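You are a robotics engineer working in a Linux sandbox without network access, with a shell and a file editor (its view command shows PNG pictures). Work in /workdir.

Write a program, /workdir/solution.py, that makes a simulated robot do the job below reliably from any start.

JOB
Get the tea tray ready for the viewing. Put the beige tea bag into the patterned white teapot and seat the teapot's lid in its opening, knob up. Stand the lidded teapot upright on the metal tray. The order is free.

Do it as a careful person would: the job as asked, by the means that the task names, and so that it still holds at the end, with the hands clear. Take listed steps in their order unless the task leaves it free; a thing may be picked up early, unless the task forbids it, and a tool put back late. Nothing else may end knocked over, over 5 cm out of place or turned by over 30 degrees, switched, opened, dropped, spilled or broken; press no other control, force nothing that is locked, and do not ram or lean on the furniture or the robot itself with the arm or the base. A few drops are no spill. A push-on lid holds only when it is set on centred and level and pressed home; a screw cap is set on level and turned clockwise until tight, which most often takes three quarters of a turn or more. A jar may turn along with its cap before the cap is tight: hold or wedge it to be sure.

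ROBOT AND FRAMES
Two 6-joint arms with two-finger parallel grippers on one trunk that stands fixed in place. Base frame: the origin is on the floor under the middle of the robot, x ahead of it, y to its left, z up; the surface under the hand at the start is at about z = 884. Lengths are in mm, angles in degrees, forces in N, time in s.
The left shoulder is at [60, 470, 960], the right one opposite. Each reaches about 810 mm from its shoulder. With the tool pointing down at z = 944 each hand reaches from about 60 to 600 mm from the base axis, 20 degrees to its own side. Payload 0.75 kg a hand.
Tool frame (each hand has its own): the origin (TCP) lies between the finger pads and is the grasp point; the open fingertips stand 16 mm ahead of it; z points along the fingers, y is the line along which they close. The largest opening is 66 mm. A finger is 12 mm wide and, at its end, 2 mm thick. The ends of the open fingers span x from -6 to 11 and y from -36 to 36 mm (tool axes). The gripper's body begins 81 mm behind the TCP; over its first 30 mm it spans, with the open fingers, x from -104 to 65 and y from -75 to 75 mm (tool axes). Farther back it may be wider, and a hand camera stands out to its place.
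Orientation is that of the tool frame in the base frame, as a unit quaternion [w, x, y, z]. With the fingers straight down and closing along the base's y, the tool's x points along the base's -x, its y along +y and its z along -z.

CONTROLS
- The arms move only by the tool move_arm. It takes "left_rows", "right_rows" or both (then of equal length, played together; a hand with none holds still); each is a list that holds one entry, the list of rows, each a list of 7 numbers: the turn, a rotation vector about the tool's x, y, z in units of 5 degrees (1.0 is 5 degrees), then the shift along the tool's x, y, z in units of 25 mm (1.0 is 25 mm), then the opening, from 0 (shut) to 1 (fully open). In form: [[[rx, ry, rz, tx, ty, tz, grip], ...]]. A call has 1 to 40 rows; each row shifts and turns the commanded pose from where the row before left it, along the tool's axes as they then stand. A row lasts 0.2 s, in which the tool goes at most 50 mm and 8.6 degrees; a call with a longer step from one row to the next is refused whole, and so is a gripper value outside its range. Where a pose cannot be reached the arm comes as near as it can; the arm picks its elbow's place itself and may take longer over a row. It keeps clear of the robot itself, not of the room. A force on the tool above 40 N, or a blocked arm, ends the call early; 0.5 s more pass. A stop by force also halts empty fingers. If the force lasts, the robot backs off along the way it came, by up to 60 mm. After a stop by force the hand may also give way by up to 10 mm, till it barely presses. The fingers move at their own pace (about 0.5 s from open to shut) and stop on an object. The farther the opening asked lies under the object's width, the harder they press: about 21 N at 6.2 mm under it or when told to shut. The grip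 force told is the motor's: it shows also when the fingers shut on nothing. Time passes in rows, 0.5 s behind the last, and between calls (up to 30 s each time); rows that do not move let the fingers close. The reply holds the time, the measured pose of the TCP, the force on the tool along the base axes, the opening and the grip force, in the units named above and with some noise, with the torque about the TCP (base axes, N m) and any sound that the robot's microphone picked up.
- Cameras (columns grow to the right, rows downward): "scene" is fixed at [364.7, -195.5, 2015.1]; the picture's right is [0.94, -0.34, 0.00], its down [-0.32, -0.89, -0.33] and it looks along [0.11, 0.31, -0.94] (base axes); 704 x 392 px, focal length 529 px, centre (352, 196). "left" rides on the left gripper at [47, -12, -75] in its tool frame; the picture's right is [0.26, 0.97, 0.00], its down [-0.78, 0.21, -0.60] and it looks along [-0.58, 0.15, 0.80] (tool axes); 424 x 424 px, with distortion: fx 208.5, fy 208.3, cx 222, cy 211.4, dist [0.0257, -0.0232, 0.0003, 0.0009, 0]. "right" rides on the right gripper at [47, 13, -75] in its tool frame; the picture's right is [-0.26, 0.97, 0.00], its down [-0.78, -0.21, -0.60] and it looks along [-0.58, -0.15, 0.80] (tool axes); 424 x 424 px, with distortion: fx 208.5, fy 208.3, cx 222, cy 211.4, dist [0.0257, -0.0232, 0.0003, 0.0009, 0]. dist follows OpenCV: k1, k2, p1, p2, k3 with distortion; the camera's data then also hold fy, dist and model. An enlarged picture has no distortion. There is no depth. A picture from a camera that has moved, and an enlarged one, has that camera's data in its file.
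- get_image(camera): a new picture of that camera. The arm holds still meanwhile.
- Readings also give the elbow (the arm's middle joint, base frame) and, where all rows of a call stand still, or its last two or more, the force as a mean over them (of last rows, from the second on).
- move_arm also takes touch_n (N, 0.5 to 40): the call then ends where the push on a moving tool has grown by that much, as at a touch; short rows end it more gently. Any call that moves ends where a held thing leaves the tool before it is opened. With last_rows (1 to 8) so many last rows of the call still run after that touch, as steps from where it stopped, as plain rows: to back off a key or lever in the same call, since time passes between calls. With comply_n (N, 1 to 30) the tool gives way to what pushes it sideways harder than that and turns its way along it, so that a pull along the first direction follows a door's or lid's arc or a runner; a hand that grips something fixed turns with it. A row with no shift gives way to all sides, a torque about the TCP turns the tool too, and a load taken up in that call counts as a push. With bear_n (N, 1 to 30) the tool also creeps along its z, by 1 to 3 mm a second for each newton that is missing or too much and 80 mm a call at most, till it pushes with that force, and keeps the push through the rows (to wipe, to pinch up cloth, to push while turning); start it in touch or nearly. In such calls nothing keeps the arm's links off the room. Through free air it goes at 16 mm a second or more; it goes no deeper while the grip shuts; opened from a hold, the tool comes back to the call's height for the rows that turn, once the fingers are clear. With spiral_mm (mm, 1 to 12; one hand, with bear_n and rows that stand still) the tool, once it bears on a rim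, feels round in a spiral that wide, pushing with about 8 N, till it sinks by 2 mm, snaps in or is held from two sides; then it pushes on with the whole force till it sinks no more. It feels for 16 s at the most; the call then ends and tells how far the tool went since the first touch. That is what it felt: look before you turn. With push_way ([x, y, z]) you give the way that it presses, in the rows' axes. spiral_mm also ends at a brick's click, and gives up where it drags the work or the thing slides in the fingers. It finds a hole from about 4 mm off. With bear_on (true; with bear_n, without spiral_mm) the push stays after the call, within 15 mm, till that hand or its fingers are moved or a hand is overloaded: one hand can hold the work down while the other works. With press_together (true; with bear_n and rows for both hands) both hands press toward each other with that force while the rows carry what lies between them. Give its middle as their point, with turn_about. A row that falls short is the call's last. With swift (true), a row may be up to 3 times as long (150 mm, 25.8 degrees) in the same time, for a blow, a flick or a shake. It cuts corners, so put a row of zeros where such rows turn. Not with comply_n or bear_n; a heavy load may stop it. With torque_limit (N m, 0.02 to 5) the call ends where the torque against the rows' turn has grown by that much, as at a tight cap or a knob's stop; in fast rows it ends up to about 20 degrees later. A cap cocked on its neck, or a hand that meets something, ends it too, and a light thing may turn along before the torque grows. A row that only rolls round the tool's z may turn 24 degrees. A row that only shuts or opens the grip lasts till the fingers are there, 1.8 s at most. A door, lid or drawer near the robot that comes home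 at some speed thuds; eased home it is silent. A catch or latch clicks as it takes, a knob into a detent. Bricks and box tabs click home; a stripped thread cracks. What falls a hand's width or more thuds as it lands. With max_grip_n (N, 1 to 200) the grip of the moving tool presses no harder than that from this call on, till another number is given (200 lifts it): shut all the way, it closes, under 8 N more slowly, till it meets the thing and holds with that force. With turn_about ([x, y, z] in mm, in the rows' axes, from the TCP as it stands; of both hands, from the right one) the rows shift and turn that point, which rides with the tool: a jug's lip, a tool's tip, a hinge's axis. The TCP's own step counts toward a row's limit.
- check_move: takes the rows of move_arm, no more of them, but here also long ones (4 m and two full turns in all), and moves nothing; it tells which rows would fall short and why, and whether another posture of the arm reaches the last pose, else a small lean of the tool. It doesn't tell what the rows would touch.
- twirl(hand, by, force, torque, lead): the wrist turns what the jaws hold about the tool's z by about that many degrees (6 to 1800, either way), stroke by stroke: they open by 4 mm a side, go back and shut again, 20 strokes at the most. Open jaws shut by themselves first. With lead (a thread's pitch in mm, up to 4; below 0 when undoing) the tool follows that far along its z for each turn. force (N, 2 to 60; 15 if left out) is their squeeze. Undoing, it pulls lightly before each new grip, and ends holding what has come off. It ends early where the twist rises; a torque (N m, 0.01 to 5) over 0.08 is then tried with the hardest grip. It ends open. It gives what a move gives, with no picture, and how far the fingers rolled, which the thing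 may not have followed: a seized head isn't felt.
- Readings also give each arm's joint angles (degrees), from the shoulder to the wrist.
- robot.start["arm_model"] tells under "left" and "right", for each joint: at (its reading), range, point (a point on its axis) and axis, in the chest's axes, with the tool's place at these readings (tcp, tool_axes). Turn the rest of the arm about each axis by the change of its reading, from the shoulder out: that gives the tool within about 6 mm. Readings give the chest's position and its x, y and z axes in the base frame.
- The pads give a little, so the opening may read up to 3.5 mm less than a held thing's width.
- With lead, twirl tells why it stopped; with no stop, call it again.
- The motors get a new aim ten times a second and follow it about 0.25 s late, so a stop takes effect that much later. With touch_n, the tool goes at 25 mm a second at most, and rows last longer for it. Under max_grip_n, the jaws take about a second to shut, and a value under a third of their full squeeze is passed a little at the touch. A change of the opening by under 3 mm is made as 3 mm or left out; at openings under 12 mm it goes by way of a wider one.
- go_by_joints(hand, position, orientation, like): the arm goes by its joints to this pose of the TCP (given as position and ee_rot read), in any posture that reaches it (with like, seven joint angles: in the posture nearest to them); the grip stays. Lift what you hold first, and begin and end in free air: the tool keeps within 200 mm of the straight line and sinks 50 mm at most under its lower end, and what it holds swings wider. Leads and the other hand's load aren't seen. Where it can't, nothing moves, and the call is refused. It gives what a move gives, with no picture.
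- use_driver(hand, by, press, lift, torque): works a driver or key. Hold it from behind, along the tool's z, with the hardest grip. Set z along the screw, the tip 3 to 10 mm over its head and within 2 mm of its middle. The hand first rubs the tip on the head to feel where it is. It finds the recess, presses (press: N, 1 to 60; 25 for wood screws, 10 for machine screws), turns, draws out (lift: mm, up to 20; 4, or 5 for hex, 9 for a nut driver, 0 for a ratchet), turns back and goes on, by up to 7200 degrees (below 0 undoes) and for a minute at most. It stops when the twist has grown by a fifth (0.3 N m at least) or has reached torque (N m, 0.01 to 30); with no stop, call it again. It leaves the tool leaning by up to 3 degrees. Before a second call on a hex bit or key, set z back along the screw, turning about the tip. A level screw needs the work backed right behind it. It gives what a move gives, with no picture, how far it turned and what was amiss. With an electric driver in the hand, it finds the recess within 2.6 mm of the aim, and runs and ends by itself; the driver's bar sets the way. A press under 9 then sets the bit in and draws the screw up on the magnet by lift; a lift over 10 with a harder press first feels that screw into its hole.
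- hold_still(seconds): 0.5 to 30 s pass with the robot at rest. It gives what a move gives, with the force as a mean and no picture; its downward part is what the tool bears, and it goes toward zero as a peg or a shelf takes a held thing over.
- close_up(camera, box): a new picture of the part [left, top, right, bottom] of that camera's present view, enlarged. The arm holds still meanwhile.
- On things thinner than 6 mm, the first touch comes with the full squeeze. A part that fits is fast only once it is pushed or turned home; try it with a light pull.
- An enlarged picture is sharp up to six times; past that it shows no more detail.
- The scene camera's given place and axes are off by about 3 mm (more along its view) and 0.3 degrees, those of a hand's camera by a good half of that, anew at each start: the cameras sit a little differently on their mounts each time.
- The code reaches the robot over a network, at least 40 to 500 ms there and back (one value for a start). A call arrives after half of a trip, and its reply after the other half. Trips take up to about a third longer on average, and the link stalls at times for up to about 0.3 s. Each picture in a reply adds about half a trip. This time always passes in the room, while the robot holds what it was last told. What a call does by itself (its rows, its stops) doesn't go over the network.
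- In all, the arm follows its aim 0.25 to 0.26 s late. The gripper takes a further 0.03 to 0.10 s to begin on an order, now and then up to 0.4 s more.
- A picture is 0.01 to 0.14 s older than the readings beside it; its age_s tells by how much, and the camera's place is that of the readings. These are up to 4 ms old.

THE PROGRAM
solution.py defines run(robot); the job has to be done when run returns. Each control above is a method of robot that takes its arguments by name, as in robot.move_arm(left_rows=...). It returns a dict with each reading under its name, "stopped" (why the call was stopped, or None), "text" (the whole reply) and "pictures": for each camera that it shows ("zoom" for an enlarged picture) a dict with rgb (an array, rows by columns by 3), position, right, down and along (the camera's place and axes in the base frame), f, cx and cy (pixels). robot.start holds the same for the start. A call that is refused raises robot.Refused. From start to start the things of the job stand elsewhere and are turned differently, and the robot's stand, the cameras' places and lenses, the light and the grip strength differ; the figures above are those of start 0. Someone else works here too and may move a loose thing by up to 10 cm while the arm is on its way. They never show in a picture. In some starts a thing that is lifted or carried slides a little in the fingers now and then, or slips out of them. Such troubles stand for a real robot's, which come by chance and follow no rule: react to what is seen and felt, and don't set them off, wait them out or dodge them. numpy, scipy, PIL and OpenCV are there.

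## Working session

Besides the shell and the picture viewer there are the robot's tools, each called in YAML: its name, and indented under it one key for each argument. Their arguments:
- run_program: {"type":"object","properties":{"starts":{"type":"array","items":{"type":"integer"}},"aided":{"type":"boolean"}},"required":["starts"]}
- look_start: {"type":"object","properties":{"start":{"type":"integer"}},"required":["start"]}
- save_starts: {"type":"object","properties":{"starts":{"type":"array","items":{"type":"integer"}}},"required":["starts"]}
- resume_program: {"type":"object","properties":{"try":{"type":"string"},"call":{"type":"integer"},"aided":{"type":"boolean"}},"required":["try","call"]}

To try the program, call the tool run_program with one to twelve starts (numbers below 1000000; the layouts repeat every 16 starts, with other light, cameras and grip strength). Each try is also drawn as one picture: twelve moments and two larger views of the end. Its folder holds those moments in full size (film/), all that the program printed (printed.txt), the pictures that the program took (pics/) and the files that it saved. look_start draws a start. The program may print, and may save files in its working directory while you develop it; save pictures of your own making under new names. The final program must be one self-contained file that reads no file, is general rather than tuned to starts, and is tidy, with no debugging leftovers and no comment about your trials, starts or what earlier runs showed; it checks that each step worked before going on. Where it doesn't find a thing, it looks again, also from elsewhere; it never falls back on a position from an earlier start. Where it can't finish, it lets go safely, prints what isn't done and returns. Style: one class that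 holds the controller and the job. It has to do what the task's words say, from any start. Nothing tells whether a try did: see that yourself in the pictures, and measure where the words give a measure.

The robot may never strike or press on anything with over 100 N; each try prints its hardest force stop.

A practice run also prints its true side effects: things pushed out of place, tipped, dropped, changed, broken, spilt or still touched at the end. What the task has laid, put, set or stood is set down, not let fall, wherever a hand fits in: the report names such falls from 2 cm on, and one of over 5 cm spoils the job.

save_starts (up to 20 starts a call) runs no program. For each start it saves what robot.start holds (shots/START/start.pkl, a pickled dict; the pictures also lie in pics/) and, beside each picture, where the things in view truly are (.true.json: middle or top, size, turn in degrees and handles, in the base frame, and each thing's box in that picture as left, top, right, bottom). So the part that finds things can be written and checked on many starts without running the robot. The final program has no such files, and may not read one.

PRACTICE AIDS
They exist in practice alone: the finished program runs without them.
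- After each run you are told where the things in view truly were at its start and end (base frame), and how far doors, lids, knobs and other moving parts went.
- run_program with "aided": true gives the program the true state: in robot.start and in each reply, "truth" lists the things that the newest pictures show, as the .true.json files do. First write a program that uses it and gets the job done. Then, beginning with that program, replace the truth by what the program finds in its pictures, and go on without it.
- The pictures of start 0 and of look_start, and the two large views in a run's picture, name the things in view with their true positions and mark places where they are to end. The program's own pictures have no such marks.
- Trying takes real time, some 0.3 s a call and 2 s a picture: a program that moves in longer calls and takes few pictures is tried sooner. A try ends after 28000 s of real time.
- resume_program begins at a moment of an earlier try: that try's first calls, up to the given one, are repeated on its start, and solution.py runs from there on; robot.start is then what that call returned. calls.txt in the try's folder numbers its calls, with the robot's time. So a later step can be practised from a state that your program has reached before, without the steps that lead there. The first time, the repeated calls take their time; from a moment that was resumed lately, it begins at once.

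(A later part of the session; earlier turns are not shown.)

View /workdir/runs/045_start1019/film.png

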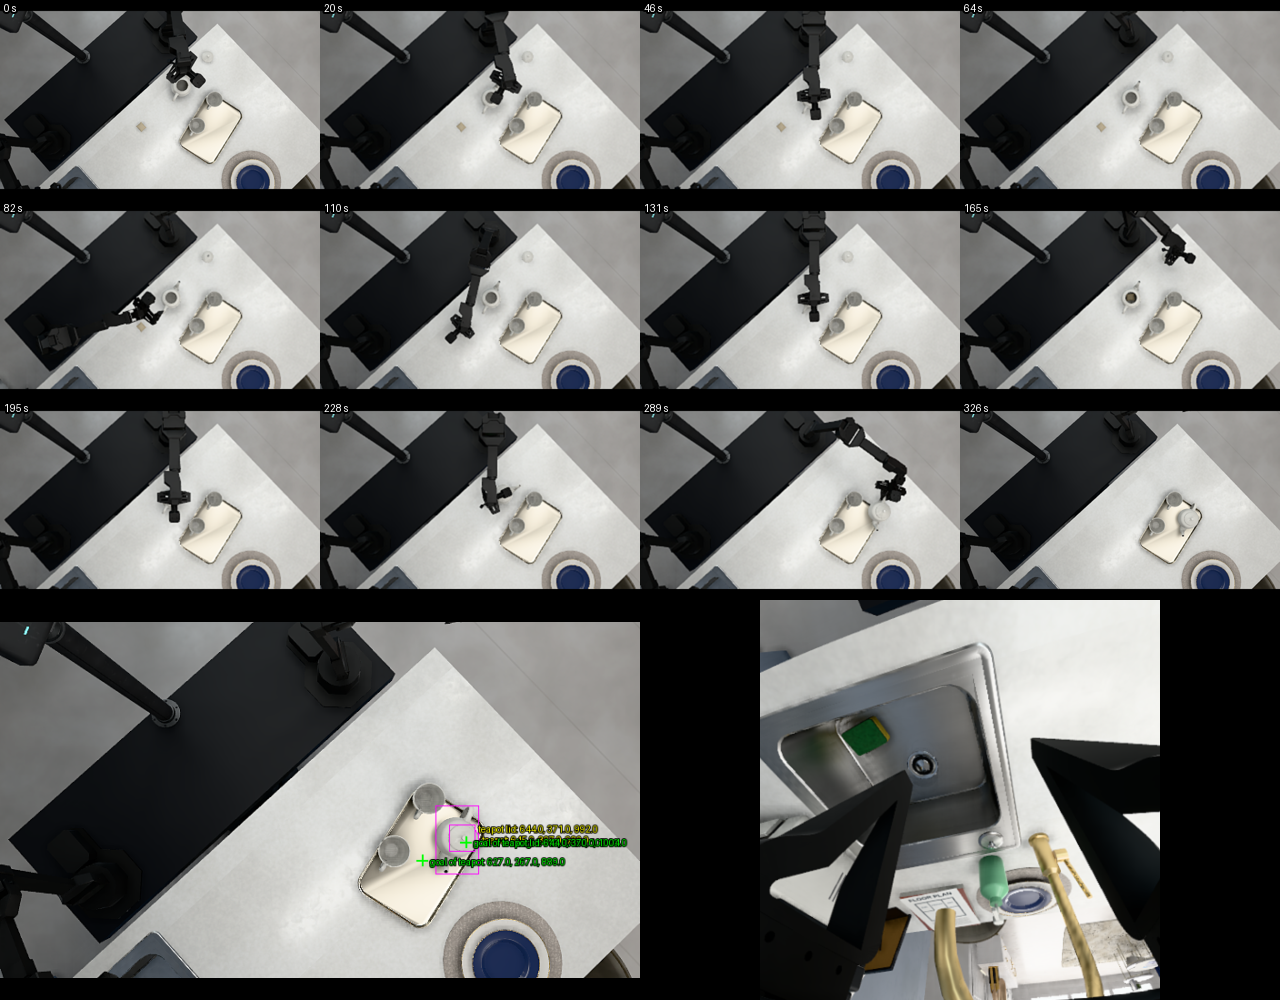

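```bash
cd /workdir && sed -n 1,420p solution.py
```

```text
import math
from contextlib import suppress
from types import SimpleNamespace

import cv2
import numpy as np
from scipy.ndimage import gaussian_filter1d, grey_erosion, maximum_filter1d
from scipy.optimize import least_squares
from scipy.spatial.transform import Rotation

# Lengths are in mm and angles in degrees; heights of things count from the surface they stand on.
COUNTER_Z = 885.0
CLEAR_Z = COUNTER_Z + 200
UP = np.array([0.0, 0.0, 1.0])
WORK_MIDDLE = np.array([480.0, 110.0, COUNTER_Z])
NEVER = 1e6

SIDES = {"left": -1, "right": 1}
UPPER_ARM, FOREARM, HAND, ELBOW_CRANK = 305.94, 300.0, 200.0, 11.31
JOINT_LOW = np.array([-170, -98, 26, -165, 12, -168])
JOINT_HIGH = np.array([170, 66, 165, 165, 122, 168])
JOINT_SLACK = np.array([0.14, 0.74, 0.48, 0.1, 0.26, 0.12])
# An arm's errors: six joint offsets, two tilts of the tool, three shifts of the shoulder and the sag.
ARM_ERROR_SPREAD = np.array([2, 1.5, 1.5, 4, 2, 3.5, 0.5, 0.5, 6, 6, 3, 0.5])
FINGERTIP, PAD = np.array([3.5, 0.0, 15.5]), np.array([3.5, 0.0, 9.0])
HAND_BODY = np.array([[x, side * y, z] for side in (-1, 1) for x, y, z in
                      ((65, 0, -75), (65, 18, -75), (65, 35, -75), (48, 55, -78), (30, 75, -81), (10, 75, -81),
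                       (-10, 75, -81), (-30, 75, -81), (-48, 50, -81), (-65, 25, -81), (-85, 25, -81), (-104, 25, -81),
                       (-104, 0, -81), (65, 35, -115), (35, 35, -160), (35, 35, -200))])
SIGHT_LINE = np.linspace([47, 0, -75], FINGERTIP, 5)[:-1]
HAND_VIEW = [60, 10, 384, 334]

# Turned shapes, as rings of (radius, height, bead); smooth rings show only on the skyline.
POT_HEIGHT, POT_FOOT, SPOUT_OUT, LID_SEAT, KNOB_HEIGHT, CUP_HEIGHT = 93.0, 35.0, 98.5, 88.0, 28.0, 62.0
BELLY = [(radius - 3, 6.0 + 8 * i, 3.0) for i, radius in
         enumerate((42.3, 46.7, 50.6, 54.3, 55.6, 56.2, 55.9, 54.5, 52.2, 49.9, 42.5))]
POT_BODY = SimpleNamespace(smooth=BELLY, sharp=[], signed=False)
OPEN_POT = SimpleNamespace(smooth=[], sharp=[(33.05, POT_HEIGHT, -2.0)], signed=True)
LID = SimpleNamespace(smooth=[(24, 13, 1), (12, 17.5, 1)], sharp=[(34.1, 8.1, 0.2), (4.25, 29.6, 3)], signed=False)
UNDERSIDE = SimpleNamespace(smooth=[], sharp=[(29.6, 0, 0), (27.1, 0, 0), (34.1, -7, 0.2)], signed=False)
LIDDED_POT = SimpleNamespace(smooth=BELLY + [(r, z + LID_SEAT, bead) for r, z, bead in LID.smooth],
                             sharp=[(r, z + LID_SEAT, bead) for r, z, bead in LID.sharp], signed=False)
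# An overturned lid balances on its knob or, mostly, tips onto its edge.
UNDERSIDE_HEIGHT, UNDERSIDE_TILT = 30.0, 42.0
CUP = SimpleNamespace(smooth=[], sharp=[(41.5, 60.5, -1.5), (41.5, 60.5, 1.5)], signed=False)
TRAY_SIZE, TRAY_FLAT = np.array([174.0, 114.0]), np.array([165.0, 105.0])
TRAY_CORNER, TRAY_FLOOR, TRAY_RIM = 35.0, 4.0, 16.0

# Ways to hold the pot: side (0 handle, 180 spout), the fingertips' place from its axis and foot, lean, roll and cost.
# Only fingers that are braced on the belly can lift it; the pinches slide it round on the counter.
HOLDS = [SimpleNamespace(side=side, out=out, up=up, lean=lean, roll=roll, cost=cost, braced=out < 70)
         for side, out, up, lean, roll, cost in ((0, 63, 41, 40, 0, 0), (0, 63, 41, 56, 0, 400), (0, 88, 52, 0, 0, 500),
                                                 (0, 88, 52, 0, 180, 500), (180, 81, 60, 35, 0, 1000))]
BRACING_PUSH = 8.0
# The tea bag is held lightly, so that its paper only bows.
BAG_GRIP = 29.0
# With the pot in the hand, a shoulder that leans farther than this can sink but hardly lift again.
SHOULDER_LIFTS_TO = 38.0
LOW_LIFT, HIGH_LIFT = 46.0, 98.0
# The standing pot as upright columns: place along the handle's way, radius, top.
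POT_COLUMNS = ((0, 56, 82), (0, 38, 97), (75, 22, 78), (-68, 16, 60), (-92, 13, 98))
# The pot and the hand on its handle as columns: place along and across the handle's way, radius, underside.
HELD_COLUMNS = np.array([[0, 0, 47, 0], [0, 0, 56, 16], [-72, 0, 15, 25], [-92, 0, 11, 55], [62, 0, 8, 11],
                         [88, 0, 11, 28], [76, 16, 11, 32], [76, -16, 11, 32], [102, 16, 16, 50], [102, -16, 16, 50],
                         [165, 0, 35, 41]])


class TeaTray:
    def __init__(self, robot):
        self.robot = robot
        self.reading = dict(robot.start)
        self.opening = {hand: 1.0 for hand in SIDES}
        self.aim = {hand: self.joints(hand) for hand in SIDES}
        self.mount = {}
        for hand in SIDES:
            p, R = self.read_pose(hand)
            view = self.as_view(robot.start["pictures"][hand], hand)
            self.mount[hand] = SimpleNamespace(eye=R.T @ (view.eye - p), axes=R.T @ view.axes, shift=np.zeros(3))
        n = len(ARM_ERROR_SPREAD)
        self.slot = {"left": slice(0, n), "right": slice(n, 2 * n), "pot": slice(-4, -2), "lid": slice(-2, None)}
        self.forget_arms()
        self.tray = self.pot = self.lid = self.bag = self.load = None
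        self.ground, self.mistaken, self.blind = [], [], {hand: [] for hand in SIDES}
        self.passed_on, self.seatings, self.bag_grip = set(), 0, BAG_GRIP
        self.bag_let_in = self.bag_in = self.lid_seated = False

    @staticmethod
    def require(condition, trouble):
        if not condition:
            raise RuntimeError(trouble)

    # ---- geometry

    @staticmethod
    def about(degrees, i, j):
        """Rotations that turn axis i toward axis j, for one angle or an array of them."""
        angle = np.radians(degrees)
        R = np.zeros(np.shape(angle) + (3, 3))
        R[..., i, i] = R[..., j, j] = np.cos(angle)
        R[..., j, i], R[..., i, j], R[..., 3 - i - j, 3 - i - j] = np.sin(angle), -np.sin(angle), 1
        return R

    def about_z(self, degrees):
        return self.about(degrees, 0, 1)

    def about_y(self, degrees):
        return self.about(degrees, 2, 0)

    @staticmethod
    def turn(vector):
        return cv2.Rodrigues(np.radians(np.array(vector, float)))[0]

    @staticmethod
    def turn_of(R):
        return Rotation.from_matrix(R).as_rotvec(degrees=True)

    @staticmethod
    def heading(vector):
        return np.degrees(np.arctan2(vector[..., 1], vector[..., 0]))

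    @staticmethod
    def unit(vectors):
        return vectors / (np.linalg.norm(vectors, axis=-1, keepdims=True) + 1e-12)

    def way(self, degrees):
        return self.about_z(degrees)[..., 0]

    def attitude(self, heading, lean=0.0, roll=0.0):
        """Fingers down, then leant toward the heading, then rolled about their own axis."""
        return self.about_z(heading) @ self.about_y(180 - lean) @ self.about_z(roll)

    @staticmethod
    def shoulder(hand):
        return np.array([60.0, -470.0 * SIDES[hand], 960.0])

    def forward(self, hand, q):
        side = SIDES[hand]
        base = self.about_z(side * q[0])
        forearm = base @ self.about_y(q[1] + q[2])
        R = forearm @ self.about_z(side * q[3]) @ self.about_y(q[4]) @ self.about_z(side * q[5])
        elbow = UPPER_ARM * (base @ self.about_y(q[1] + ELBOW_CRANK))[:, 2]
        return self.shoulder(hand) + elbow + FOREARM * forearm[:, 2] + HAND * R[:, 2], R

    def inverse(self, hand, p, R):
        side = SIDES[hand]
        wrist = p - HAND * R[..., 2] - self.shoulder(hand)
        span = np.clip(np.linalg.norm(wrist, axis=-1), 20.0, UPPER_ARM + FOREARM - 0.01)
        pitch = np.arctan2(np.linalg.norm(wrist[..., :2], axis=-1), wrist[..., 2])
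        upper = np.degrees(pitch - np.arccos((UPPER_ARM**2 + span**2 - FOREARM**2) / (2 * UPPER_ARM * span)))
        lower = np.degrees(pitch + np.arccos((FOREARM**2 + span**2 - UPPER_ARM**2) / (2 * FOREARM * span)))
        yaw = self.heading(wrist)
        M = (self.about_z(yaw) @ self.about_y(lower)).swapaxes(-1, -2) @ R
        return np.stack([side * yaw, upper - ELBOW_CRANK, lower - upper + ELBOW_CRANK, side * self.heading(M[..., 2]),
                         np.degrees(np.arccos(np.clip(M[..., 2, 2], -1, 1))),
                         side * self.heading(M[..., 2, :] * [-1, 1, 0])], axis=-1)

    # ---- where the hands truly are

    def read_pose(self, hand):
        quaternion = np.roll(self.reading[hand + "_ee_rot"], -1)
        return np.array(self.reading[hand + "_position"], float), Rotation.from_quat(quaternion).as_matrix()

    def joints(self, hand):
        return self.inverse(hand, *self.read_pose(hand))

    def true_pose(self, hand, q=None, belief=None):
        """The tool's pose with the arm's estimated joint offsets, sag and mounting errors."""
        q = self.joints(hand) if q is None else q
        error = (self.belief if belief is None else belief)[self.slot[hand]]
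        bent = q + error[:6]
        bent[1] += error[11] * (math.sin(math.radians(q[1] + ELBOW_CRANK)) + 0.4 * math.sin(math.radians(q[1] + q[2])))
        p, R = self.forward(hand, bent)
        return p + error[8:11], R @ self.turn([error[6], error[7], 0])

    def joints_for(self, hand, p, R):
        """The joint readings at which the tool truly has this pose."""
        read_p, read_R = p, R
        for _ in range(4):
            q = self.inverse(hand, read_p, read_R)
            true_p, true_R = self.true_pose(hand, q)
            at_p, at_R = self.forward(hand, q)
            read_p, read_R = at_p + p - true_p, R @ true_R.T @ at_R
        return self.inverse(hand, read_p, read_R)

    @staticmethod
    def leeway(q):
        return np.min(np.minimum(q - JOINT_LOW, JOINT_HIGH - q), axis=-1)

    def forget_arms(self):
        self.belief = np.zeros(2 * len(ARM_ERROR_SPREAD) + 4)
        self.doubt = np.diag(np.r_[ARM_ERROR_SPREAD, ARM_ERROR_SPREAD, [1000.0] * 4] ** 2)
        self.calibrated, self.misses = set(), 0

    def forgetting(self, name):
        """The doubt as it would be with nothing known of a thing's place."""
        slot, doubt = self.slot[name], self.doubt.copy()
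        doubt[slot, :] = doubt[:, slot] = 0
        doubt[slot, slot] = np.eye(2) * 1000.0**2
        return doubt

    def learn(self, name, misfit, spread, may_move=False):
        """One Kalman step that drives misfit(belief) to zero, unless that is past belief; tells which it was."""
        miss = misfit(self.belief)
        slope = np.array([misfit(self.belief + step) - miss for step in 0.01 * np.eye(len(self.belief))]).T / 0.01
        doubt, noise = self.doubt, np.diag(np.square(spread))
        if may_move and miss[:2] @ np.linalg.solve((slope @ doubt @ slope.T + noise)[:2, :2], miss[:2]) > 16:
            doubt = self.forgetting(name)
        expected = slope @ doubt @ slope.T + noise
        if miss @ np.linalg.solve(expected, miss) > 30:
            return False
        gain = doubt @ slope.T @ np.linalg.inv(expected)
        self.belief, self.doubt = self.belief - gain @ miss, doubt - gain @ expected @ gain.T
        return True

    def learn_from_scene(self, name, point, spread):
        self.doubt = self.forgetting(name)
        self.learn(name, lambda belief: point[:2] - belief[self.slot[name]], [spread, spread])

    def learn_from_hand(self, view, name, fit, floor, spread):
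        """Takes in a hand's sight of a thing that stands level on this floor; gives its place, or None if absurd."""
        p, R = view.pose
        top, normal, height = R.T @ (fit.top - p), R.T @ fit.lean[:, 2], np.linalg.norm(fit.top - fit.at)
        far = max(np.linalg.norm(top - self.mount[view.camera].eye) / 180, 1) ** 2

        def misfit(belief):
            p, R = self.true_pose(view.camera, view.joints, belief)
            return np.r_[p + R @ top - np.r_[belief[self.slot[name]], floor + height], np.degrees((R @ normal)[:2])]

        if not self.learn(name, misfit, far * np.array(spread), view.camera in self.calibrated):
            return None
        self.place_view(view)
        return view.pose[0] + view.pose[1] @ top - height * UP

    # ---- motion

    def call(self, control, **arguments):
        reply = getattr(self.robot, control)(**arguments)
        self.reading.update(reply)
        return reply

    @staticmethod
    def give(q):
        """How far each joint's command has to lead it against gravity, and how much more against friction."""
        upper, lower = np.sin(np.radians([q[1] + ELBOW_CRANK, q[1] + q[2]]))
        shoulder = np.eye(6)[1]
        return (0.8 - 1.05 * upper - 1.2 * lower) * shoulder, JOINT_SLACK + 0.62 * abs(upper) * shoulder

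    def play(self, hand, rows):
        rows = [[*(float(v) for v in row), self.opening[hand]] for row in rows]
        for i in range(0, len(rows), 40):
            stopped = self.call("move_arm", **{hand + "_rows": [rows[i:i + 40]]})["stopped"]
            if stopped:
                self.aim[hand] = self.joints(hand)
                return stopped
        return None

    def lead(self, hand, path):
        """Runs through joint readings, leading each joint by what gravity and friction take up; tells any stop."""
        last, aim, rows = self.joints(hand), self.aim[hand], []
        slack = aim - last - self.give(last)[0]
        p, R = self.forward(hand, aim)
        for q in path:
            sag, most = self.give(q)
            slack, last = np.clip(slack + 12 * (q - last), -most, most), q
            aim = q + sag + slack
            next_p, next_R = self.forward(hand, aim)
            turn = self.turn_of(R.T @ next_R)
            parts = math.ceil(max(np.linalg.norm(turn) / 8.4, np.linalg.norm(next_p - p) / 48, 1e-6))
            for _ in range(parts):
                rows.append(np.r_[turn / 5, R.T @ (next_p - p) / 25] / parts)
                R = R @ self.turn(turn / parts)
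            p = next_p
        stopped = self.play(hand, rows)
        if not stopped:
            self.aim[hand] = aim
        return stopped

    def follow(self, hand, path):
        """Follows a path past false alarms: a stretched arm's friction reads as force, the soft bag as no hold."""
        for _ in range(5):
            stopped = self.lead(hand, path)
            q = self.joints(hand)
            if not stopped:
                sag, most = self.give(q)
                self.aim[hand] = np.clip(self.aim[hand], q + sag - most, q + sag + most)
                return
            if not (q[2] < 65 if "force" in stopped else "held" in stopped and self.load and self.load.name == "bag"):
                break
            path = path[np.abs(np.array(path) - q).max(axis=1).argmin():]
        raise RuntimeError(f"the {hand} arm was stopped: {stopped}")

    @staticmethod
    def pace(rows):
        """Fractions of a way, eased at both ends."""
        s = np.linspace(0, 1, math.ceil(1.3 * rows + 1e-6) + 1)[1:]
        return s - 0.3 * np.sin(2 * np.pi * s) / (2 * np.pi)

    def swing(self, hand, p, R):
        """Goes to a pose by the joints, without dipping on the way; for free air only."""
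        start, end = self.joints(hand), self.joints_for(hand, p, R)
        floor = min(self.forward(hand, q)[0][2] for q in (start, end)) - 10
        path = []
        for s in self.pace(max(np.max(np.abs(end - start) / [5, 5, 6, 7, 7, 7.5]), 1)):
            q = start + s * (end - start)
            while self.forward(hand, q)[0][2] < floor:
                q[1] -= 0.5
            path.append(q)
        self.follow(hand, path)

    def line(self, hand, p, R=None, step=20.0):
        """Goes to a pose on a straight line, by step mm a row."""
        from_p, from_R = self.true_pose(hand)
        turn = np.zeros(3) if R is None else self.turn_of(R @ from_R.T)
        rows = max(np.linalg.norm(p - from_p) / step, np.linalg.norm(turn) / min(6.0, step / 2))
        self.follow(hand, [self.joints_for(hand, from_p + s * (p - from_p), self.turn(s * turn) @ from_R)
                           for s in self.pace(rows)])

    def settle(self, hand, p, R, within, step):
        """Goes to a pose and takes out what friction and sag leave over."""
        for _ in range(6):
            self.line(hand, p, R, step)
            if np.linalg.norm(self.true_pose(hand)[0] - p) < within:
                return

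    def touch_down(self, hand, level, beyond=22.0):
        """Sinks in small steps until something bears the tool, as is expected at that level; tells whether it did."""
        p, R = self.true_pose(hand)
        lags, z = [], p[2]
        while z > level - beyond:
            p = p - 2 * UP
            if self.lead(hand, [self.joints_for(hand, p, R)]):
                return True
            z = self.true_pose(hand)[0][2]
            lags.append(z - p[2])
            if lags[-1] > 18 or (z < level + 6 and lags[-1] - min(lags[-7:]) > 8):
                self.lead(hand, [self.joints_for(hand, p + 4 * UP, R)])
                return True
        return False

    def grip(self, hand, width):
        self.opening[hand] = width / 66.0
        self.play(hand, np.zeros((3, 6)))
        return self.reading[hand + "_grip_width"]

    # ---- pictures

    @staticmethod
    def as_view(picture, camera):
        axes = np.array([picture["right"], picture["down"], picture["along"]], float).T
        rgb = np.ascontiguousarray(picture["rgb"], np.uint8)
        return SimpleNamespace(camera=camera, eye=np.array(picture["position"], float), f=picture["f"],
                               axes=Rotation.from_matrix(axes).as_matrix(), rgb=rgb.astype(np.float32),
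                               centre=np.array([picture["cx"], picture["cy"]]) - 0.5,
                               grey=cv2.cvtColor(rgb, cv2.COLOR_RGB2GRAY).astype(np.float32))

    def view(self, camera, point=None, reach=None):
        """A new picture, enlarged to show reach mm all round the point if one is given."""
        whole = self.as_view(self.robot.start["pictures"][camera], camera)
        size = np.array(whole.grey.shape[::-1])
        box = np.r_[0, 0, size]
        if camera in SIDES:
            whole.joints = self.joints(camera)
            self.place_view(whole)
        if point is not None:
            half = size / 2 * np.clip(2 * reach * whole.f / np.linalg.norm(point - whole.eye) / size[1], 1 / 6, 1)
            middle = np.clip(self.project(whole, point), half, size - half)
            box = np.r_[middle - half, middle + half].round()
        return self.close_up(camera, box)

    def close_up(self, camera, box=HAND_VIEW):
        view = self.as_view(self.call("close_up", camera=camera, box=[int(v) for v in box])["pictures"]["zoom"], camera)
        view.free = self.free_of_fingers(view)
        if camera in SIDES:
            R = view.axes @ self.mount[camera].axes.T
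            view.joints = self.inverse(camera, view.eye - R @ self.mount[camera].eye, R)
            self.place_view(view)
        return view

    @staticmethod
    def free_of_fingers(view):
        """A map that is 0 on and beside the black fingers, which unlike shadows reach in from the picture's edge."""
        dark = (view.grey < 0.25 * np.percentile(view.grey, 90)) & (view.camera in SIDES)
        patches = cv2.connectedComponents(np.pad(np.uint8(dark), 1, constant_values=1))[1]
        return cv2.erode(np.float32(patches != patches[0, 0])[1:-1, 1:-1], np.ones((5, 5)))

    def place_view(self, view):
        mount = self.mount[view.camera]
        view.pose = p, R = self.true_pose(view.camera, view.joints)
        view.eye, view.axes = p + R @ (mount.eye + mount.shift), R @ mount.axes

    @staticmethod
    def project(view, points):
        d = (points - view.eye) @ view.axes
        return d[..., :2] / np.maximum(d[..., 2:], 1e-3) * view.f + view.centre

    @staticmethod
    def sample(image, pixels):
        """The image at these pixels; NaN outside of it."""
        flat = np.clip(pixels, -9, 9999).astype(np.float32).reshape(-1, pixels.shape[-2], 2)
        values = cv2.remap(image, flat[..., 0], flat[..., 1], cv2.INTER_LINEAR, borderValue=(math.nan,) * 4)
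        return values.reshape(pixels.shape[:-1] + image.shape[2:])

    @staticmethod
    def lattice(reach, step):
        steps = step * np.arange(-round(reach / step), round(reach / step) + 1)
        return np.stack(np.meshgrid(steps, steps, [0.0]), axis=-1)[:, :, 0]

    # ---- outlines in pictures

    def outline(self, view, shape, at, lean=np.eye(3), gap=3.0):
        """The edges of a turned shape as the view sees them: points and outward ways, in the shape's own axes."""
        eye = lean.T @ (view.eye - at)
        rings = np.array(shape.smooth + shape.sharp)
        points, ways = [], []
        for i, (radius, height, bead) in enumerate(rings):
            count = max(int(2 * np.pi * (radius + bead) / gap), 24)
            spoke = self.way(np.arange(count) * 360 / count)
            ring = radius * spoke + height * UP
            outward = self.unit(np.cross(np.cross(UP, spoke), eye - ring))
            ring += bead * outward
```

```bash
cd /workdir && sed -n 420,900p solution.py
```

```text
            ring += bead * outward
            support = np.c_[np.linalg.norm(outward[:, :2], axis=1), outward[:, 2], np.ones(count)] @ rings.T
            hiding = (rings[:, 0] > 10) & ((rings[:, 1] > height) | (i < len(shape.smooth)))
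            seen = ~np.any(support[:, hiding] > support[:, [i]] + 0.15, axis=1)
            points.append(ring[seen])
            ways.append(outward[seen])
        return np.vstack(points), np.vstack(ways)

    def tray_outline(self, yaw):
        quarter = self.way(np.array([0] * 8 + [22, 45, 68] + [90] * 12))
        points = TRAY_CORNER * quarter + np.r_[TRAY_SIZE - TRAY_CORNER, 0.6 * TRAY_RIM]
        points[:8, 1] *= (np.arange(8) + 0.5) / 8
        points[11:, 0] *= (np.arange(12) + 0.5) / 12
        mirrors = np.array([[x, y, 1] for x in (-1, 1) for y in (-1, 1)])[:, None]
        return [(part * mirrors).reshape(-1, 3) @ self.about_z(yaw).T for part in (points, quarter)]

    def across(self, view, points, outward):
        """Pixels of an outline's points and their outward ways in the picture."""
        at = self.project(view, points)
        return at, self.unit(self.project(view, points + 0.1 * outward) - at)

    @staticmethod
    def grain(view, blur, signed=False, faint=0.4):
        """The way of every brightness slope that is more than faint, as a complex number; squared unless signed."""
        grey = cv2.GaussianBlur(view.grey, (0, 0), 0.8)
        slope = (cv2.Sobel(grey, -1, 1, 0) + 1j * cv2.Sobel(grey, -1, 0, 1)) / 8
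        field = (slope / np.hypot(np.abs(slope), 2 * np.median(np.abs(slope)) + faint)) ** (2 - signed)
        field *= 1 if signed else view.free
        return cv2.GaussianBlur(np.dstack([field.real, field.imag]).astype(np.float32), (0, 0), max(blur, 0.3))

    def agreement(self, view, grain, points, outward, shifts=np.zeros((1, 3)), signed=False):
        """How well the grain runs along an outline, for each of its shifts: about 0 by chance, 1 at best."""
        normal = (self.across(view, points, outward)[1] @ [1, 1j]) ** (2 - signed)
        field = np.nan_to_num(self.sample(grain, self.project(view, points + shifts[:, None])))
        return (field[..., 0] @ normal.real + field[..., 1] @ normal.imag) / len(points)

    def seek(self, view, shape, near, reach, step, plane=np.eye(3), lean=np.eye(3)):
        """Places for a shape within reach of a point, as (score, place) with the best first."""
        grain = self.grain(view, 0.4 * step * view.f / np.linalg.norm(near - view.eye), shape.signed)
        cell = self.lattice(min(7 * step, reach), step).reshape(-1, 3) @ plane.T
        found = []
        for middle in near + self.lattice(reach, 15 * step + 0.1).reshape(-1, 3) @ plane.T:
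            if np.isfinite(self.sample(view.grey, self.project(view, middle + cell[:, None] + 40 * UP))).any():
                points, outward = (part @ lean.T for part in self.outline(view, shape, middle, lean, 5.0))
                score = self.agreement(view, grain, middle + points, outward, cell, shape.signed)
                found.append((score.max(), middle + cell[score.argmax()]))
        found.sort(key=lambda pair: -pair[0])
        return [(score, at) for i, (score, at) in enumerate(found[:40])
                if all(np.linalg.norm(at - other) > 30 for _, other in found[:i])]

    def edges(self, view, points, outward, reach, signed):
        """Seeks the strongest edge across each point; if signed, one that is brighter on its outer side."""
        at, normal = self.across(view, points, outward)
        along = normal[:, ::-1] * [-1, 1]
        steps = np.arange(-reach - 2, reach + 2.01, 0.5)
        rays = at[:, None] + steps[:, None] * normal[:, None]
        profile = np.mean([self.sample(view.grey, rays + k * along[:, None]) for k in range(-2, 3)], axis=0)
        slope = np.nan_to_num(2 * gaussian_filter1d(profile, 2.0, axis=1, order=1, mode="nearest"))
        slope = slope if signed else np.abs(slope)
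        best = slope[:, 4:-4].argmax(axis=1) + 4
        before, peak, after = (slope[np.arange(len(best)), best + k] for k in (-1, 0, 1))
        bend = np.minimum(before - 2 * peak + after, -1e-6)
        offset = steps[best] + 0.5 * np.clip(0.5 * (before - after) / bend, -1, 1)
        free = self.sample(view.free, rays[:, 3:-3]).min(axis=1) > (-1 if signed else 0.5)
        return at + offset[:, None] * normal, normal, free & (peak > 0.6)

    def fit_outline(self, view, outline, firmness, signed, reaches):
        """Fits outline(x) -> (points, outward ways) to the picture's edges. Gives x and the share that agrees."""
        x = np.zeros(len(firmness))
        for reach in reaches:
            found, normal, used = self.edges(view, *outline(x), reach, signed)

            def gaps(x):
                return np.sum((self.project(view, outline(x)[0]) - found) * normal, axis=1)

            def misfit(x):
                gap = gaps(x)[used]
                return np.r_[0.4 * np.sign(gap) * np.sqrt(np.log1p((gap / 0.4) ** 2)), x * firmness]

            x = least_squares(misfit, x, max_nfev=20).x
        return x, np.mean(used & (np.abs(gaps(x)) < 0.7))

    def fit(self, view, shape, at, lean=np.eye(3), rise=0.05, tilt=0.05, reaches=(6, 4, 2, 2)):
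        """Fits a turned shape; rise and tilt hold its height and lean back. It tilts about its first sharp ring."""
        points, outward = self.outline(view, shape, at, lean, 2.0)
        pivot = shape.sharp[0][1] * UP

        def pose(x):
            R = self.turn([x[3], x[4], 0]) @ lean
            return at + x[:3] + (lean - R) @ pivot, R

        def placed(x):
            p, R = pose(x)
            return p + points @ R.T, outward @ R.T

        x, share = self.fit_outline(view, placed, np.array([1e-3, 1e-3, rise, tilt, tilt]), shape.signed, reaches)
        p, R = pose(x)
        score = self.agreement(view, self.grain(view, 0.8, shape.signed), *placed(x), signed=shape.signed)[0]
        glare = np.mean(self.sample(cv2.erode(view.grey, np.ones((5, 5))), self.project(view, placed(x)[0])) > 245)
        return SimpleNamespace(at=p, lean=R, top=p + R @ pivot, share=share, score=score / max(1 - glare, 0.6))

    def pinpoint(self, view, shape, near, reach):
        """The best fit of an upright shape within reach of a point; a hand's distance from it is sought, too."""
        if view.camera == "scene":
            for span, step in ((reach, 3.0), (5, 1.0)):
                near = (self.seek(view, shape, near, span, step) or [(0, near)])[0][1]
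            return self.fit(view, shape, near, rise=3.0, tilt=3.0)
        ray = self.unit(view.eye - near - shape.sharp[0][1] * UP)
        across = self.unit(np.cross(ray, view.axes[:, 1]))
        plane = np.c_[across, np.cross(ray, across), ray]
        starts = [at for nearer in np.linspace(-1, 1, 9) * min(reach, 24)
                  for _, rough in self.seek(view, shape, near + nearer * ray, reach, 3.0, plane)[:1]
                  for _, at in self.seek(view, shape, rough, 7, 1.0, plane)]
        best = max((self.fit(view, shape, at) for at in starts + [near]), key=lambda fit: fit.share + fit.score)
        return max(best, self.fit(view, shape, best.at, best.lean), key=lambda fit: fit.share + fit.score)

    def find_mount(self, view):
        """Finds how the camera truly sits on the hand from the outline of the open fingertips."""
        points, edge, outward = [], [], []
        for side in (-1, 1):
            for back in range(2, 26, 2):
                points.append([-1.5 - 0.33 * back, side * (33 + 0.085 * back), 15.2 - back])
                edge.append([0.33, -0.085 * side, 1])
                outward.append([-1, 0, 0])
            for x in range(7):
                points.append([0.5 + x, side * 33, 15.2])
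                edge.append([1, 0, 0])
                outward.append([0, 0, 1])
        mount = self.mount[view.camera]
        own = SimpleNamespace(**{**vars(view), "eye": mount.eye, "axes": mount.axes})
        across = self.unit(np.cross(edge, points - mount.eye))
        across *= np.sign(np.sum(across * outward, axis=1, keepdims=True))
        shift, share = self.fit_outline(own, lambda x: (points - x, across), np.full(3, 1e-3), True, (14, 8, 3, 3))
        if share > 0.8 and np.linalg.norm(shift) < 12:
            mount.shift = shift
            self.place_view(view)

    # ---- things in pictures

    def beyond_tray(self, points, tray=None):
        """How far points lie beyond the tray's flat, along its length and its width."""
        tray = tray or self.tray
        return np.abs((points[..., :2] - tray.at[:2]) @ self.about_z(tray.yaw)[:2, :2]) - TRAY_FLAT

    def at_a_cup(self, points):
        return np.any([np.linalg.norm((points - cup)[..., :2], axis=-1) < 75 for cup in self.tray.cups], axis=0)

    def off_the_pot(self, points):
        return np.linalg.norm((points - self.pot.at)[..., :2], axis=-1) > 45

    def on_bare_counter(self, points):
        return self.off_the_pot(points) & (self.beyond_tray(points).max(axis=-1) > 25)

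    def floor_under(self, point):
        return COUNTER_Z + TRAY_FLOOR * (self.beyond_tray(point).max() < 0)

    def is_white(self, view, point):
        grey = self.sample(view.grey, self.project(view, point + self.lattice(18, 3.0)))
        return bool(np.percentile(np.nan_to_num(grey), 20) > 0.55 * np.percentile(view.grey, 80))

    @staticmethod
    def peaks(score, places, least, apart):
        """A map's peaks as (score, place), with the best first."""
        found = (score > least) & (score == cv2.dilate(score, np.ones((apart, apart))))
        return sorted(zip(score[found], places[found]), key=lambda pair: -pair[0])

    def around(self, image, radius):
        """Twelve copies of a map, shifted so that each shows one of the neighbours at that radius."""
        spokes = (radius * self.way(np.arange(0, 360, 30))[:, :2]).round().astype(int)
        return np.array([np.roll(image, spoke, (0, 1)) for spoke in spokes])

    def spout_holes(self, view, near, reach):
        """The places under dark dots with a bright lip, as the spout's mouth is."""
        places = near + self.lattice(reach + 7, 1.0)
        pixels = self.project(view, places + POT_HEIGHT * UP)
        grey = np.nan_to_num(self.sample(cv2.GaussianBlur(view.grey, (0, 0), 0.6), pixels))
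        lip = np.sort(np.max([self.around(grey, radius) for radius in (3.2, 4.6, 6)], axis=0), axis=0)[1]
        depth = (lip - 1.3 * cv2.blur(grey, (3, 3))) / np.percentile(view.grey, 80)
        return [at for _, at in self.peaks(depth[7:-7, 7:-7], places[7:-7, 7:-7], 0.3, 15)]

    def seek_pot(self, view, near, reach):
        found = self.seek(view, OPEN_POT, near, reach, 4.0)[:2]
        return self.seek(view, LIDDED_POT, near, reach, 3.0)[:3] + found if self.bag_in else found

    def measure_pot(self, view, near):
        """The open or lidded pot near a point, as a body at the right distance from a spout's mouth, or None."""
        holes = self.spout_holes(view, near, 110 + SPOUT_OUT)[:8]
        places = np.reshape(np.reshape(holes, (-1, 1, 3)) + SPOUT_OUT * self.way(np.arange(360.0)), (-1, 3))
        for shape, least in ((OPEN_POT, 0.8), (LIDDED_POT, 0.22))[:1 + self.bag_in] if holes else ():
            grain = self.grain(view, 1.5 * view.f / np.linalg.norm(near - view.eye), shape.signed)
            points, outward = self.outline(view, shape, near)
            score = self.agreement(view, grain, near + points, outward, places - near, shape.signed)
            best = np.argmax(score - 0.4 * self.at_a_cup(places))
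            hole, at = holes[best // 360], places[best]
            fit = self.pinpoint(view, shape, np.r_[at[:2], self.floor_under(at)], 4)
            lidded = self.is_white(view, fit.top)
            if (fit.score > least and lidded == (shape is LIDDED_POT)
                    and abs(np.linalg.norm((fit.at - hole)[:2]) - SPOUT_OUT) < 7):
                at = np.r_[fit.at[:2], self.floor_under(at)]
                return SimpleNamespace(at=at, yaw=self.heading(at - hole), lidded=lidded,
                                       shut=lidded and not self.lid_gapes(view, at))
        return None

    def lid_gapes(self, view, at):
        """Whether a dark crescent of the mouth shows beside the lid; one that outlasts reseating may be a shadow."""
        spokes = self.way(np.arange(0, 360, 5.0))[:, None] * np.arange(24, 37, 0.4)[:, None]
        grey = self.sample(view.grey, self.project(view, at + POT_HEIGHT * UP + spokes))
        banks = np.minimum(grey[:, :8].max(axis=1), grey[:, -12:].max(axis=1))[:, None]
        return np.sum((banks > 0.5 * np.median(np.nan_to_num(grey))) & (grey < 0.5 * banks)) > 12 + 5 * self.seatings

    def seek_lid(self, view, near, reach):
        found = [(score - 0.2 * (not self.on_bare_counter(at)), at)
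                 for score, at in self.seek(view, LID, near, reach, 3.0)
                 if self.off_the_pot(at) and not self.at_a_cup(at)]
        return sorted(found, key=lambda pair: -pair[0])

    def fit_underside(self, view, near):
        leans = [np.eye(3), *self.about_z(np.arange(0, 360, 10)) @ self.about_y(UNDERSIDE_TILT)]
        starts = [(score, at, lean) for lean in leans
                  for score, at in self.seek(view, UNDERSIDE, near + UNDERSIDE_HEIGHT * UP, 30, 1.0, lean=lean)[:1]]
        return [self.fit(view, UNDERSIDE, at, lean, 1.0, 0.2, (3, 2, 2))
                for _, at, lean in sorted(starts, key=lambda start: -start[0])[:4]]

    def measure_lid(self, view, near):
        """The lid at about this point, or None; if it lies overturned, the fit of its underside goes with it."""
        near = np.r_[near[:2], self.floor_under(near)]
        upright = self.pinpoint(view, LID, near, 20)
        others = self.fit_underside(view, near) if upright.score + upright.share < 1.2 else []
        fit = max([upright] + [fit for fit in others if fit.score > 0.5 and fit.share > 0.42],
                  key=lambda fit: fit.score + fit.share)
        if fit.score > 0.33 and self.is_white(view, fit.top) and self.off_the_pot(fit.at):
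            at = np.r_[fit.at[:2], self.floor_under(fit.at)]
            return SimpleNamespace(at=at, underside=None if fit is upright else fit)
        return None

    @staticmethod
    def yellowness(rgb):
        return (rgb[..., 0] - rgb[..., 2]) / (rgb.sum(axis=-1) + 60)

    def seek_bag(self, view, near, reach):
        """Places of bag-sized patches that are yellower than all round them, as (score, place) with the best first."""
        places = near + self.lattice(reach + 45, 3.0)
        rgb = self.sample(view.rgb, self.project(view, places + 8 * UP))
        lit = np.nan_to_num(rgb.max(axis=-1)) > 0.3 * np.percentile(view.grey, 90)
        yellow = cv2.blur(np.where(lit, self.yellowness(rgb), np.median(self.yellowness(view.rgb))), (7, 7))
        score = yellow - np.sort(self.around(yellow, 14), axis=0)[-2]
        return self.peaks(np.where(self.on_bare_counter(places), score, 0), places, 0.008, 21)

    def measure_bag(self, view, near):
        """The place and heading of a bag that lies at about this point, or None."""
        rgb = self.sample(view.rgb, self.project(view, near + self.lattice(50, 1.0) + 8 * UP))
        lit = np.nan_to_num(rgb.max(axis=-1)) > 0.3 * np.percentile(view.grey, 90)
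        if lit[42:59, 42:59].mean() < 0.7:
            return None
        ground = np.percentile(self.yellowness(rgb[lit]), 35)
        yellow = cv2.GaussianBlur(np.where(lit, self.yellowness(rgb) - ground, 0), (0, 0), 1.0)
        level = np.median(yellow[42:59, 42:59])
        tinted = np.uint8(yellow > min(0.6 * level, 0.045))
        patches = cv2.connectedComponents(cv2.morphologyEx(tinted, cv2.MORPH_OPEN, np.ones((7, 7))))[1]
        if not (0.035 < level < 0.3 and patches[50, 50]):
            return None
        patch, grey = np.uint8(patches == patches[50, 50]), np.nan_to_num(rgb.mean(axis=-1))
        round_it = cv2.dilate(patch, np.ones((21, 21))) > cv2.dilate(patch, np.ones((9, 9)))
        (x, y), sides, yaw = cv2.minAreaRect(cv2.findNonZero(patch))
        if (min(sides) > 20 and 26 < max(sides) < 62 and np.mean(tinted[round_it]) < 0.15
                and np.mean(grey[round_it] > np.median(grey[patch > 0])) > 0.3):
            return SimpleNamespace(at=near + [x - 50, y - 50, 0], yaw=yaw)
        return None

    def colours_on(self, view, middle, radius, plane=np.eye(3)):
        """The colours that the view shows on a disc."""
        disc = self.lattice(radius, 1.0)
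        rgb = self.sample(cv2.GaussianBlur(view.rgb, (0, 0), 1.5), self.project(view, middle + disc @ plane.T))
        return rgb[(np.linalg.norm(disc, axis=-1) < radius) & np.isfinite(rgb[..., 0])]

    def beige_in_mouth(self, view, at):
        rgb = self.colours_on(view, at + POT_HEIGHT * UP, 30) + 5
        red, blue = rgb[:, 0], rgb[:, 2]
        return bool(np.percentile(red - np.percentile(red / blue, 30) * blue, 98) > 0.25 * (np.median(rgb) + 15))

    def match_tray(self, view, near, reach, step, yaws):
        """The best score, place and heading for the tray's rim."""
        grain = self.grain(view, max(0.5 * step, 4) * view.f / np.linalg.norm(near - view.eye), faint=8.0)
        shifts = self.lattice(reach, step).reshape(-1, 3)
        best = -1, near, 0
        for yaw in yaws:
            points, outward = self.tray_outline(yaw)
            score = self.agreement(view, grain, near + points, outward, shifts)
            if score.max() > best[0]:
                best = score.max(), near + shifts[score.argmax()], yaw
        return best

    def seek_tray(self, view, near, reach):
        return [self.match_tray(view, near, min(reach, 420), 10.0, range(0, 180, 5))[:2]]

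    def measure_tray(self, view, near):
        """The tray at about this point, with the cups on it as columns of (place, radius, top), or None."""
        _, at, yaw = self.match_tray(view, near, 30, 6.0, range(0, 180, 3))
        score, at, yaw = self.match_tray(view, at, 9, 1.0, yaw + np.arange(-3, 3.1, 0.5))
        if score < 0.24:
            return None
        tray, top = SimpleNamespace(at=at, yaw=yaw, cups=[], columns=[]), COUNTER_Z + TRAY_FLOOR + CUP_HEIGHT
        others = [self.pot.at] if self.pot else []
        for score, cup in self.seek(view, CUP, at + TRAY_FLOOR * UP, 210, 2.0):
            apart = all(np.linalg.norm(cup - other) > 70 for other in others + tray.cups)
            if score > 0.5 and apart and self.beyond_tray(cup, tray).max() < 10:
                tray.cups.append(cup)
                tray.columns += [(cup, 44, top)] + [(handle, 11, top - 6) for handle in self.cup_handles(view, cup)]
        return tray

    def cup_handles(self, view, at):
        """Where a cup's handle may be: two edges run out from the cup there for a handle's length, and no farther."""
        grain = self.grain(view, 0.7, faint=1.0)
        turns = self.about_z(np.arange(0, 360, 3))

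        def edges(outs):
            points = np.array([[out, side, 48] for out in outs for side in (-6, 6)])
            return np.array([self.agreement(view, grain, at + points @ R.T, np.tile(R[:, 1], (len(points), 1)))[0]
                             for R in turns])

        score = edges(range(48, 63, 2)) - np.maximum(maximum_filter1d(edges(range(76, 100, 4)), 5, mode="wrap"), 0)
        likely = (score > 0.7 * score.max()) & (score == maximum_filter1d(score, 9, mode="wrap"))
        return at + 58 * turns[likely, :, 0]

    # ---- choosing poses

    def obstacles(self, *names):
        """The cups and the named things as upright columns of (place, radius, top)."""
        columns = list(self.tray.columns)
        if "pot" in names:
            columns += [(self.pot.at + along * self.way(self.pot.yaw), radius, self.pot.at[2] + top)
                        for along, radius, top in POT_COLUMNS + ((0, 25, 121),) * self.pot.lidded]
        if "lid" in names and self.lid and not self.pot.lidded:
            columns.append((self.lid.at, 35, self.lid.at[2] + 32))
        return columns

    @staticmethod
    def squeeze(room):
        """The cost of having only so much room."""
        return np.where(room > 3, 0.2 * np.maximum(30 - room, 0) ** 2 + 10 * np.maximum(9 - room, 0) ** 2, NEVER)

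    def strain(self, hand, p, R):
        """The cost of poses near the joints' limits; a nearly straight elbow turns friction into false force."""
        error = self.belief[self.slot[hand]]
        q = self.inverse(hand, p - error[8:11], R) - error[:6]
        leeway = self.leeway(q)
        cost = 3 * np.maximum(12 - leeway, 0) + 0.15 * np.maximum(58 - q[..., 2], 0) ** 2
        return np.where((leeway > 3) & (q[..., 2] > 36), cost, NEVER)

    def crowding(self, p, R, width, columns):
        """The cost of the hand or its camera's sight coming near the columns, or its body near the counter."""
        fingers = [[3 + x * (5 + 0.33 * back), y * (width / 2 + 3 + 0.42 * back), 16 - back]
                   for back in (0, 22, 44, 66, 88) for x in (-1, 1) for y in (-1, 1)]
        points = p[..., None, :] + np.vstack([HAND_BODY, SIGHT_LINE, fingers]) @ R.swapaxes(-1, -2)
        room = points[..., :len(HAND_BODY), 2].min(axis=-1) - COUNTER_Z
        for at, radius, top in columns:
            gap = np.maximum(np.linalg.norm((points - at)[..., :2], axis=-1) - radius, points[..., 2] - top)
            room = np.minimum(room, gap.min(axis=-1))
        return 0.5 * np.maximum(25 - room, 0) ** 2 + 15 * np.maximum(10 - room, 0) ** 2

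    def hardship(self, hand, R, tips, backs, columns, width, ahead=0.0):
        """The cost of each attitude for fingertips that stand so far back from the tips."""
        return sum(4 * self.strain(hand, p, R) + self.crowding(p, R, width, columns)
                   for p in (tip - R @ (FINGERTIP + [-ahead, 0, back]) for tip in tips for back in backs))

    def stances(self, hand, tips, backs, columns, width=40, most=45, roll=0, ahead=0.0):
        """The costs of attitudes that lean away from the shoulder, and these attitudes, by heading and lean."""
        aside, lean = np.arange(-90, 91, 7.5)[:, None], np.arange(0, most + 1, 3)
        R = self.attitude(self.heading(tips[0] - self.shoulder(hand)) + aside, lean, roll)
        cost = lean + 0.4 * np.abs(aside) + self.hardship(hand, R, tips, backs, columns, width, ahead)
        for place, blind in self.blind[hand]:
            cost += 300 * (np.linalg.norm(tips[0] - place) < 50) * (np.sum(R * blind, axis=(-1, -2)) > 2.8)
        return cost, R

    def cheapest(self, cost, choices, what):
        self.require(cost.min() < NEVER, f"{what} is out of reach")
        return choices[np.unravel_index(cost.argmin(), cost.shape)]

    # ---- getting about

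    def overhead(self, hand, p, R):
        """The pose raised to the height for free travel, and drawn in if that is out of reach."""
        p = np.r_[p[:2], max(p[2], CLEAR_Z)]
        inward = self.way(self.heading(self.shoulder(hand) - p))
        for _ in range(20):
            if self.joints_for(hand, p, R)[2] > 45:
                break
            p = p + 10 * inward
        return p

    def rise(self, hand):
        p, R = self.true_pose(hand)
        if p[2] < CLEAR_Z - 25:
            self.line(hand, self.overhead(hand, p, R), R, 30)

    def travel(self, hand, p, R):
        """Goes over everything to a pose in free air."""
        self.rise(hand)
        top = self.overhead(hand, p, R)
        self.swing(hand, top, R)
        if np.linalg.norm(top - p) > 1:
            self.line(hand, p, R, 25)
        self.require(np.linalg.norm(self.true_pose(hand)[0] - p) < 35, f"the {hand} arm falls short of its aim")

    def back_off(self, hand, distance, step=15.0):
        p, R = self.true_pose(hand)
        self.line(hand, p - distance * R[:, 2], R, step)

    def park(self, *hands):
        for hand in hands:
            heading = 60 if hand == "left" else 0
            place = self.shoulder(hand) + 240 * self.way(heading) + 210 * UP
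            if np.linalg.norm(self.true_pose(hand)[0] - place) > 60:
                self.travel(hand, place, self.attitude(heading))

    def look_at(self, hand, point, back, roll=0, ahead=0.0):
        """Points the fingertips at a point from so far back, or the camera from farther off if need be."""
        for ahead, back in [ahead, back] + np.arange(0, 130, 12)[:, None] * [2, 1]:
            cost, R = self.stances(hand, [point], [back], self.obstacles("pot", "lid"), 66, 42, roll, ahead)
            if cost.min() < 90:
                break
        R = self.cheapest(cost, R, "a place to look from")
        self.travel(hand, point - R @ (FINGERTIP + [-ahead, 0, back]), R)

    # ---- finding things

    def nearer_hand(self, point):
        return min(SIDES, key=lambda hand: np.linalg.norm(point - self.shoulder(hand)))

    def may_be_at(self, point):
        """Whether a place is within reach, and not one where a closer look has found nothing."""
        return (np.linalg.norm(point - self.shoulder(self.nearer_hand(point))) < 790
                and all(np.linalg.norm(point - wrong) > 30 for wrong in self.mistaken))

    def lookouts(self, last, by_hand):
        """Ever more thorough looks: each is a camera, with the middle and the reach of what it is to search."""
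        yield "scene", WORK_MIDDLE, 540
        for x, y in ((-110, 270), (-110, -270), (-110, 0), (170, 200), (170, -200)):
            yield "scene", WORK_MIDDLE + [x, y, 0], 250
        for roll in (0, 50, -50) if last and by_hand else ():
            hand = self.nearer_hand(last.at)
            self.look_at(hand, last.at + POT_HEIGHT * UP, 90, roll, 50)
            yield hand, last.at, 150
        for hand, heading in (("left", 0), ("left", -30), ("left", -60), ("right", 60), ("right", 30)) * by_hand:
            self.park(*(other for other in SIDES if other != hand))
            below = np.r_[(self.shoulder(hand) + 320 * self.way(heading))[:2], COUNTER_Z]
            self.travel(hand, below + 245 * UP, self.attitude(heading))
            yield hand, below, 260

    def find(self, last, seek, measure, size, by_hand=True):
        """Looks for a thing where it last was, then everywhere; each likely place gets an enlarged picture."""
        last = last if last and self.may_be_at(last.at) else None
        found = last and measure(self.view("scene", last.at, size), last.at)
        if found:
            return SimpleNamespace(**vars(found), by_hand=False)
        for camera, middle, reach in self.lookouts(last, by_hand):
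            for at in [at for _, at in seek(self.view(camera, middle, reach), middle, reach) if self.may_be_at(at)][:4]:
                found = measure(self.view(camera, at, size), at)
                if found:
                    self.park(*SIDES)
                    return SimpleNamespace(**vars(found), by_hand=camera in SIDES)
        self.mistaken = []
        return None

    def require_there(self, there, name, hand=None, place=None):
        """Counts a close look that does not bear out a find; next, other places and other attitudes are tried."""
        if not there:
            self.misses += 1
            if hand:
                self.mistaken.append(place)
                self.blind[hand].append((place, self.true_pose(hand)[1]))
        self.require(there, f"{name} is not where it was seen")

    def in_scene(self, at, yaw):
        """Whether the scene camera shows the pot's body and spout when it stands at these places."""
        view = self.as_view(self.robot.start["pictures"]["scene"], "scene")
        half = np.array(view.grey.shape[::-1]) / 2
        mouth = at + POT_HEIGHT * UP
        body, spout = (np.abs(self.project(view, mouth - out * self.way(yaw)) - half) for out in (0, SPOUT_OUT))
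        return np.all((body < half - 24) & (spout < half - 6), axis=-1)
```

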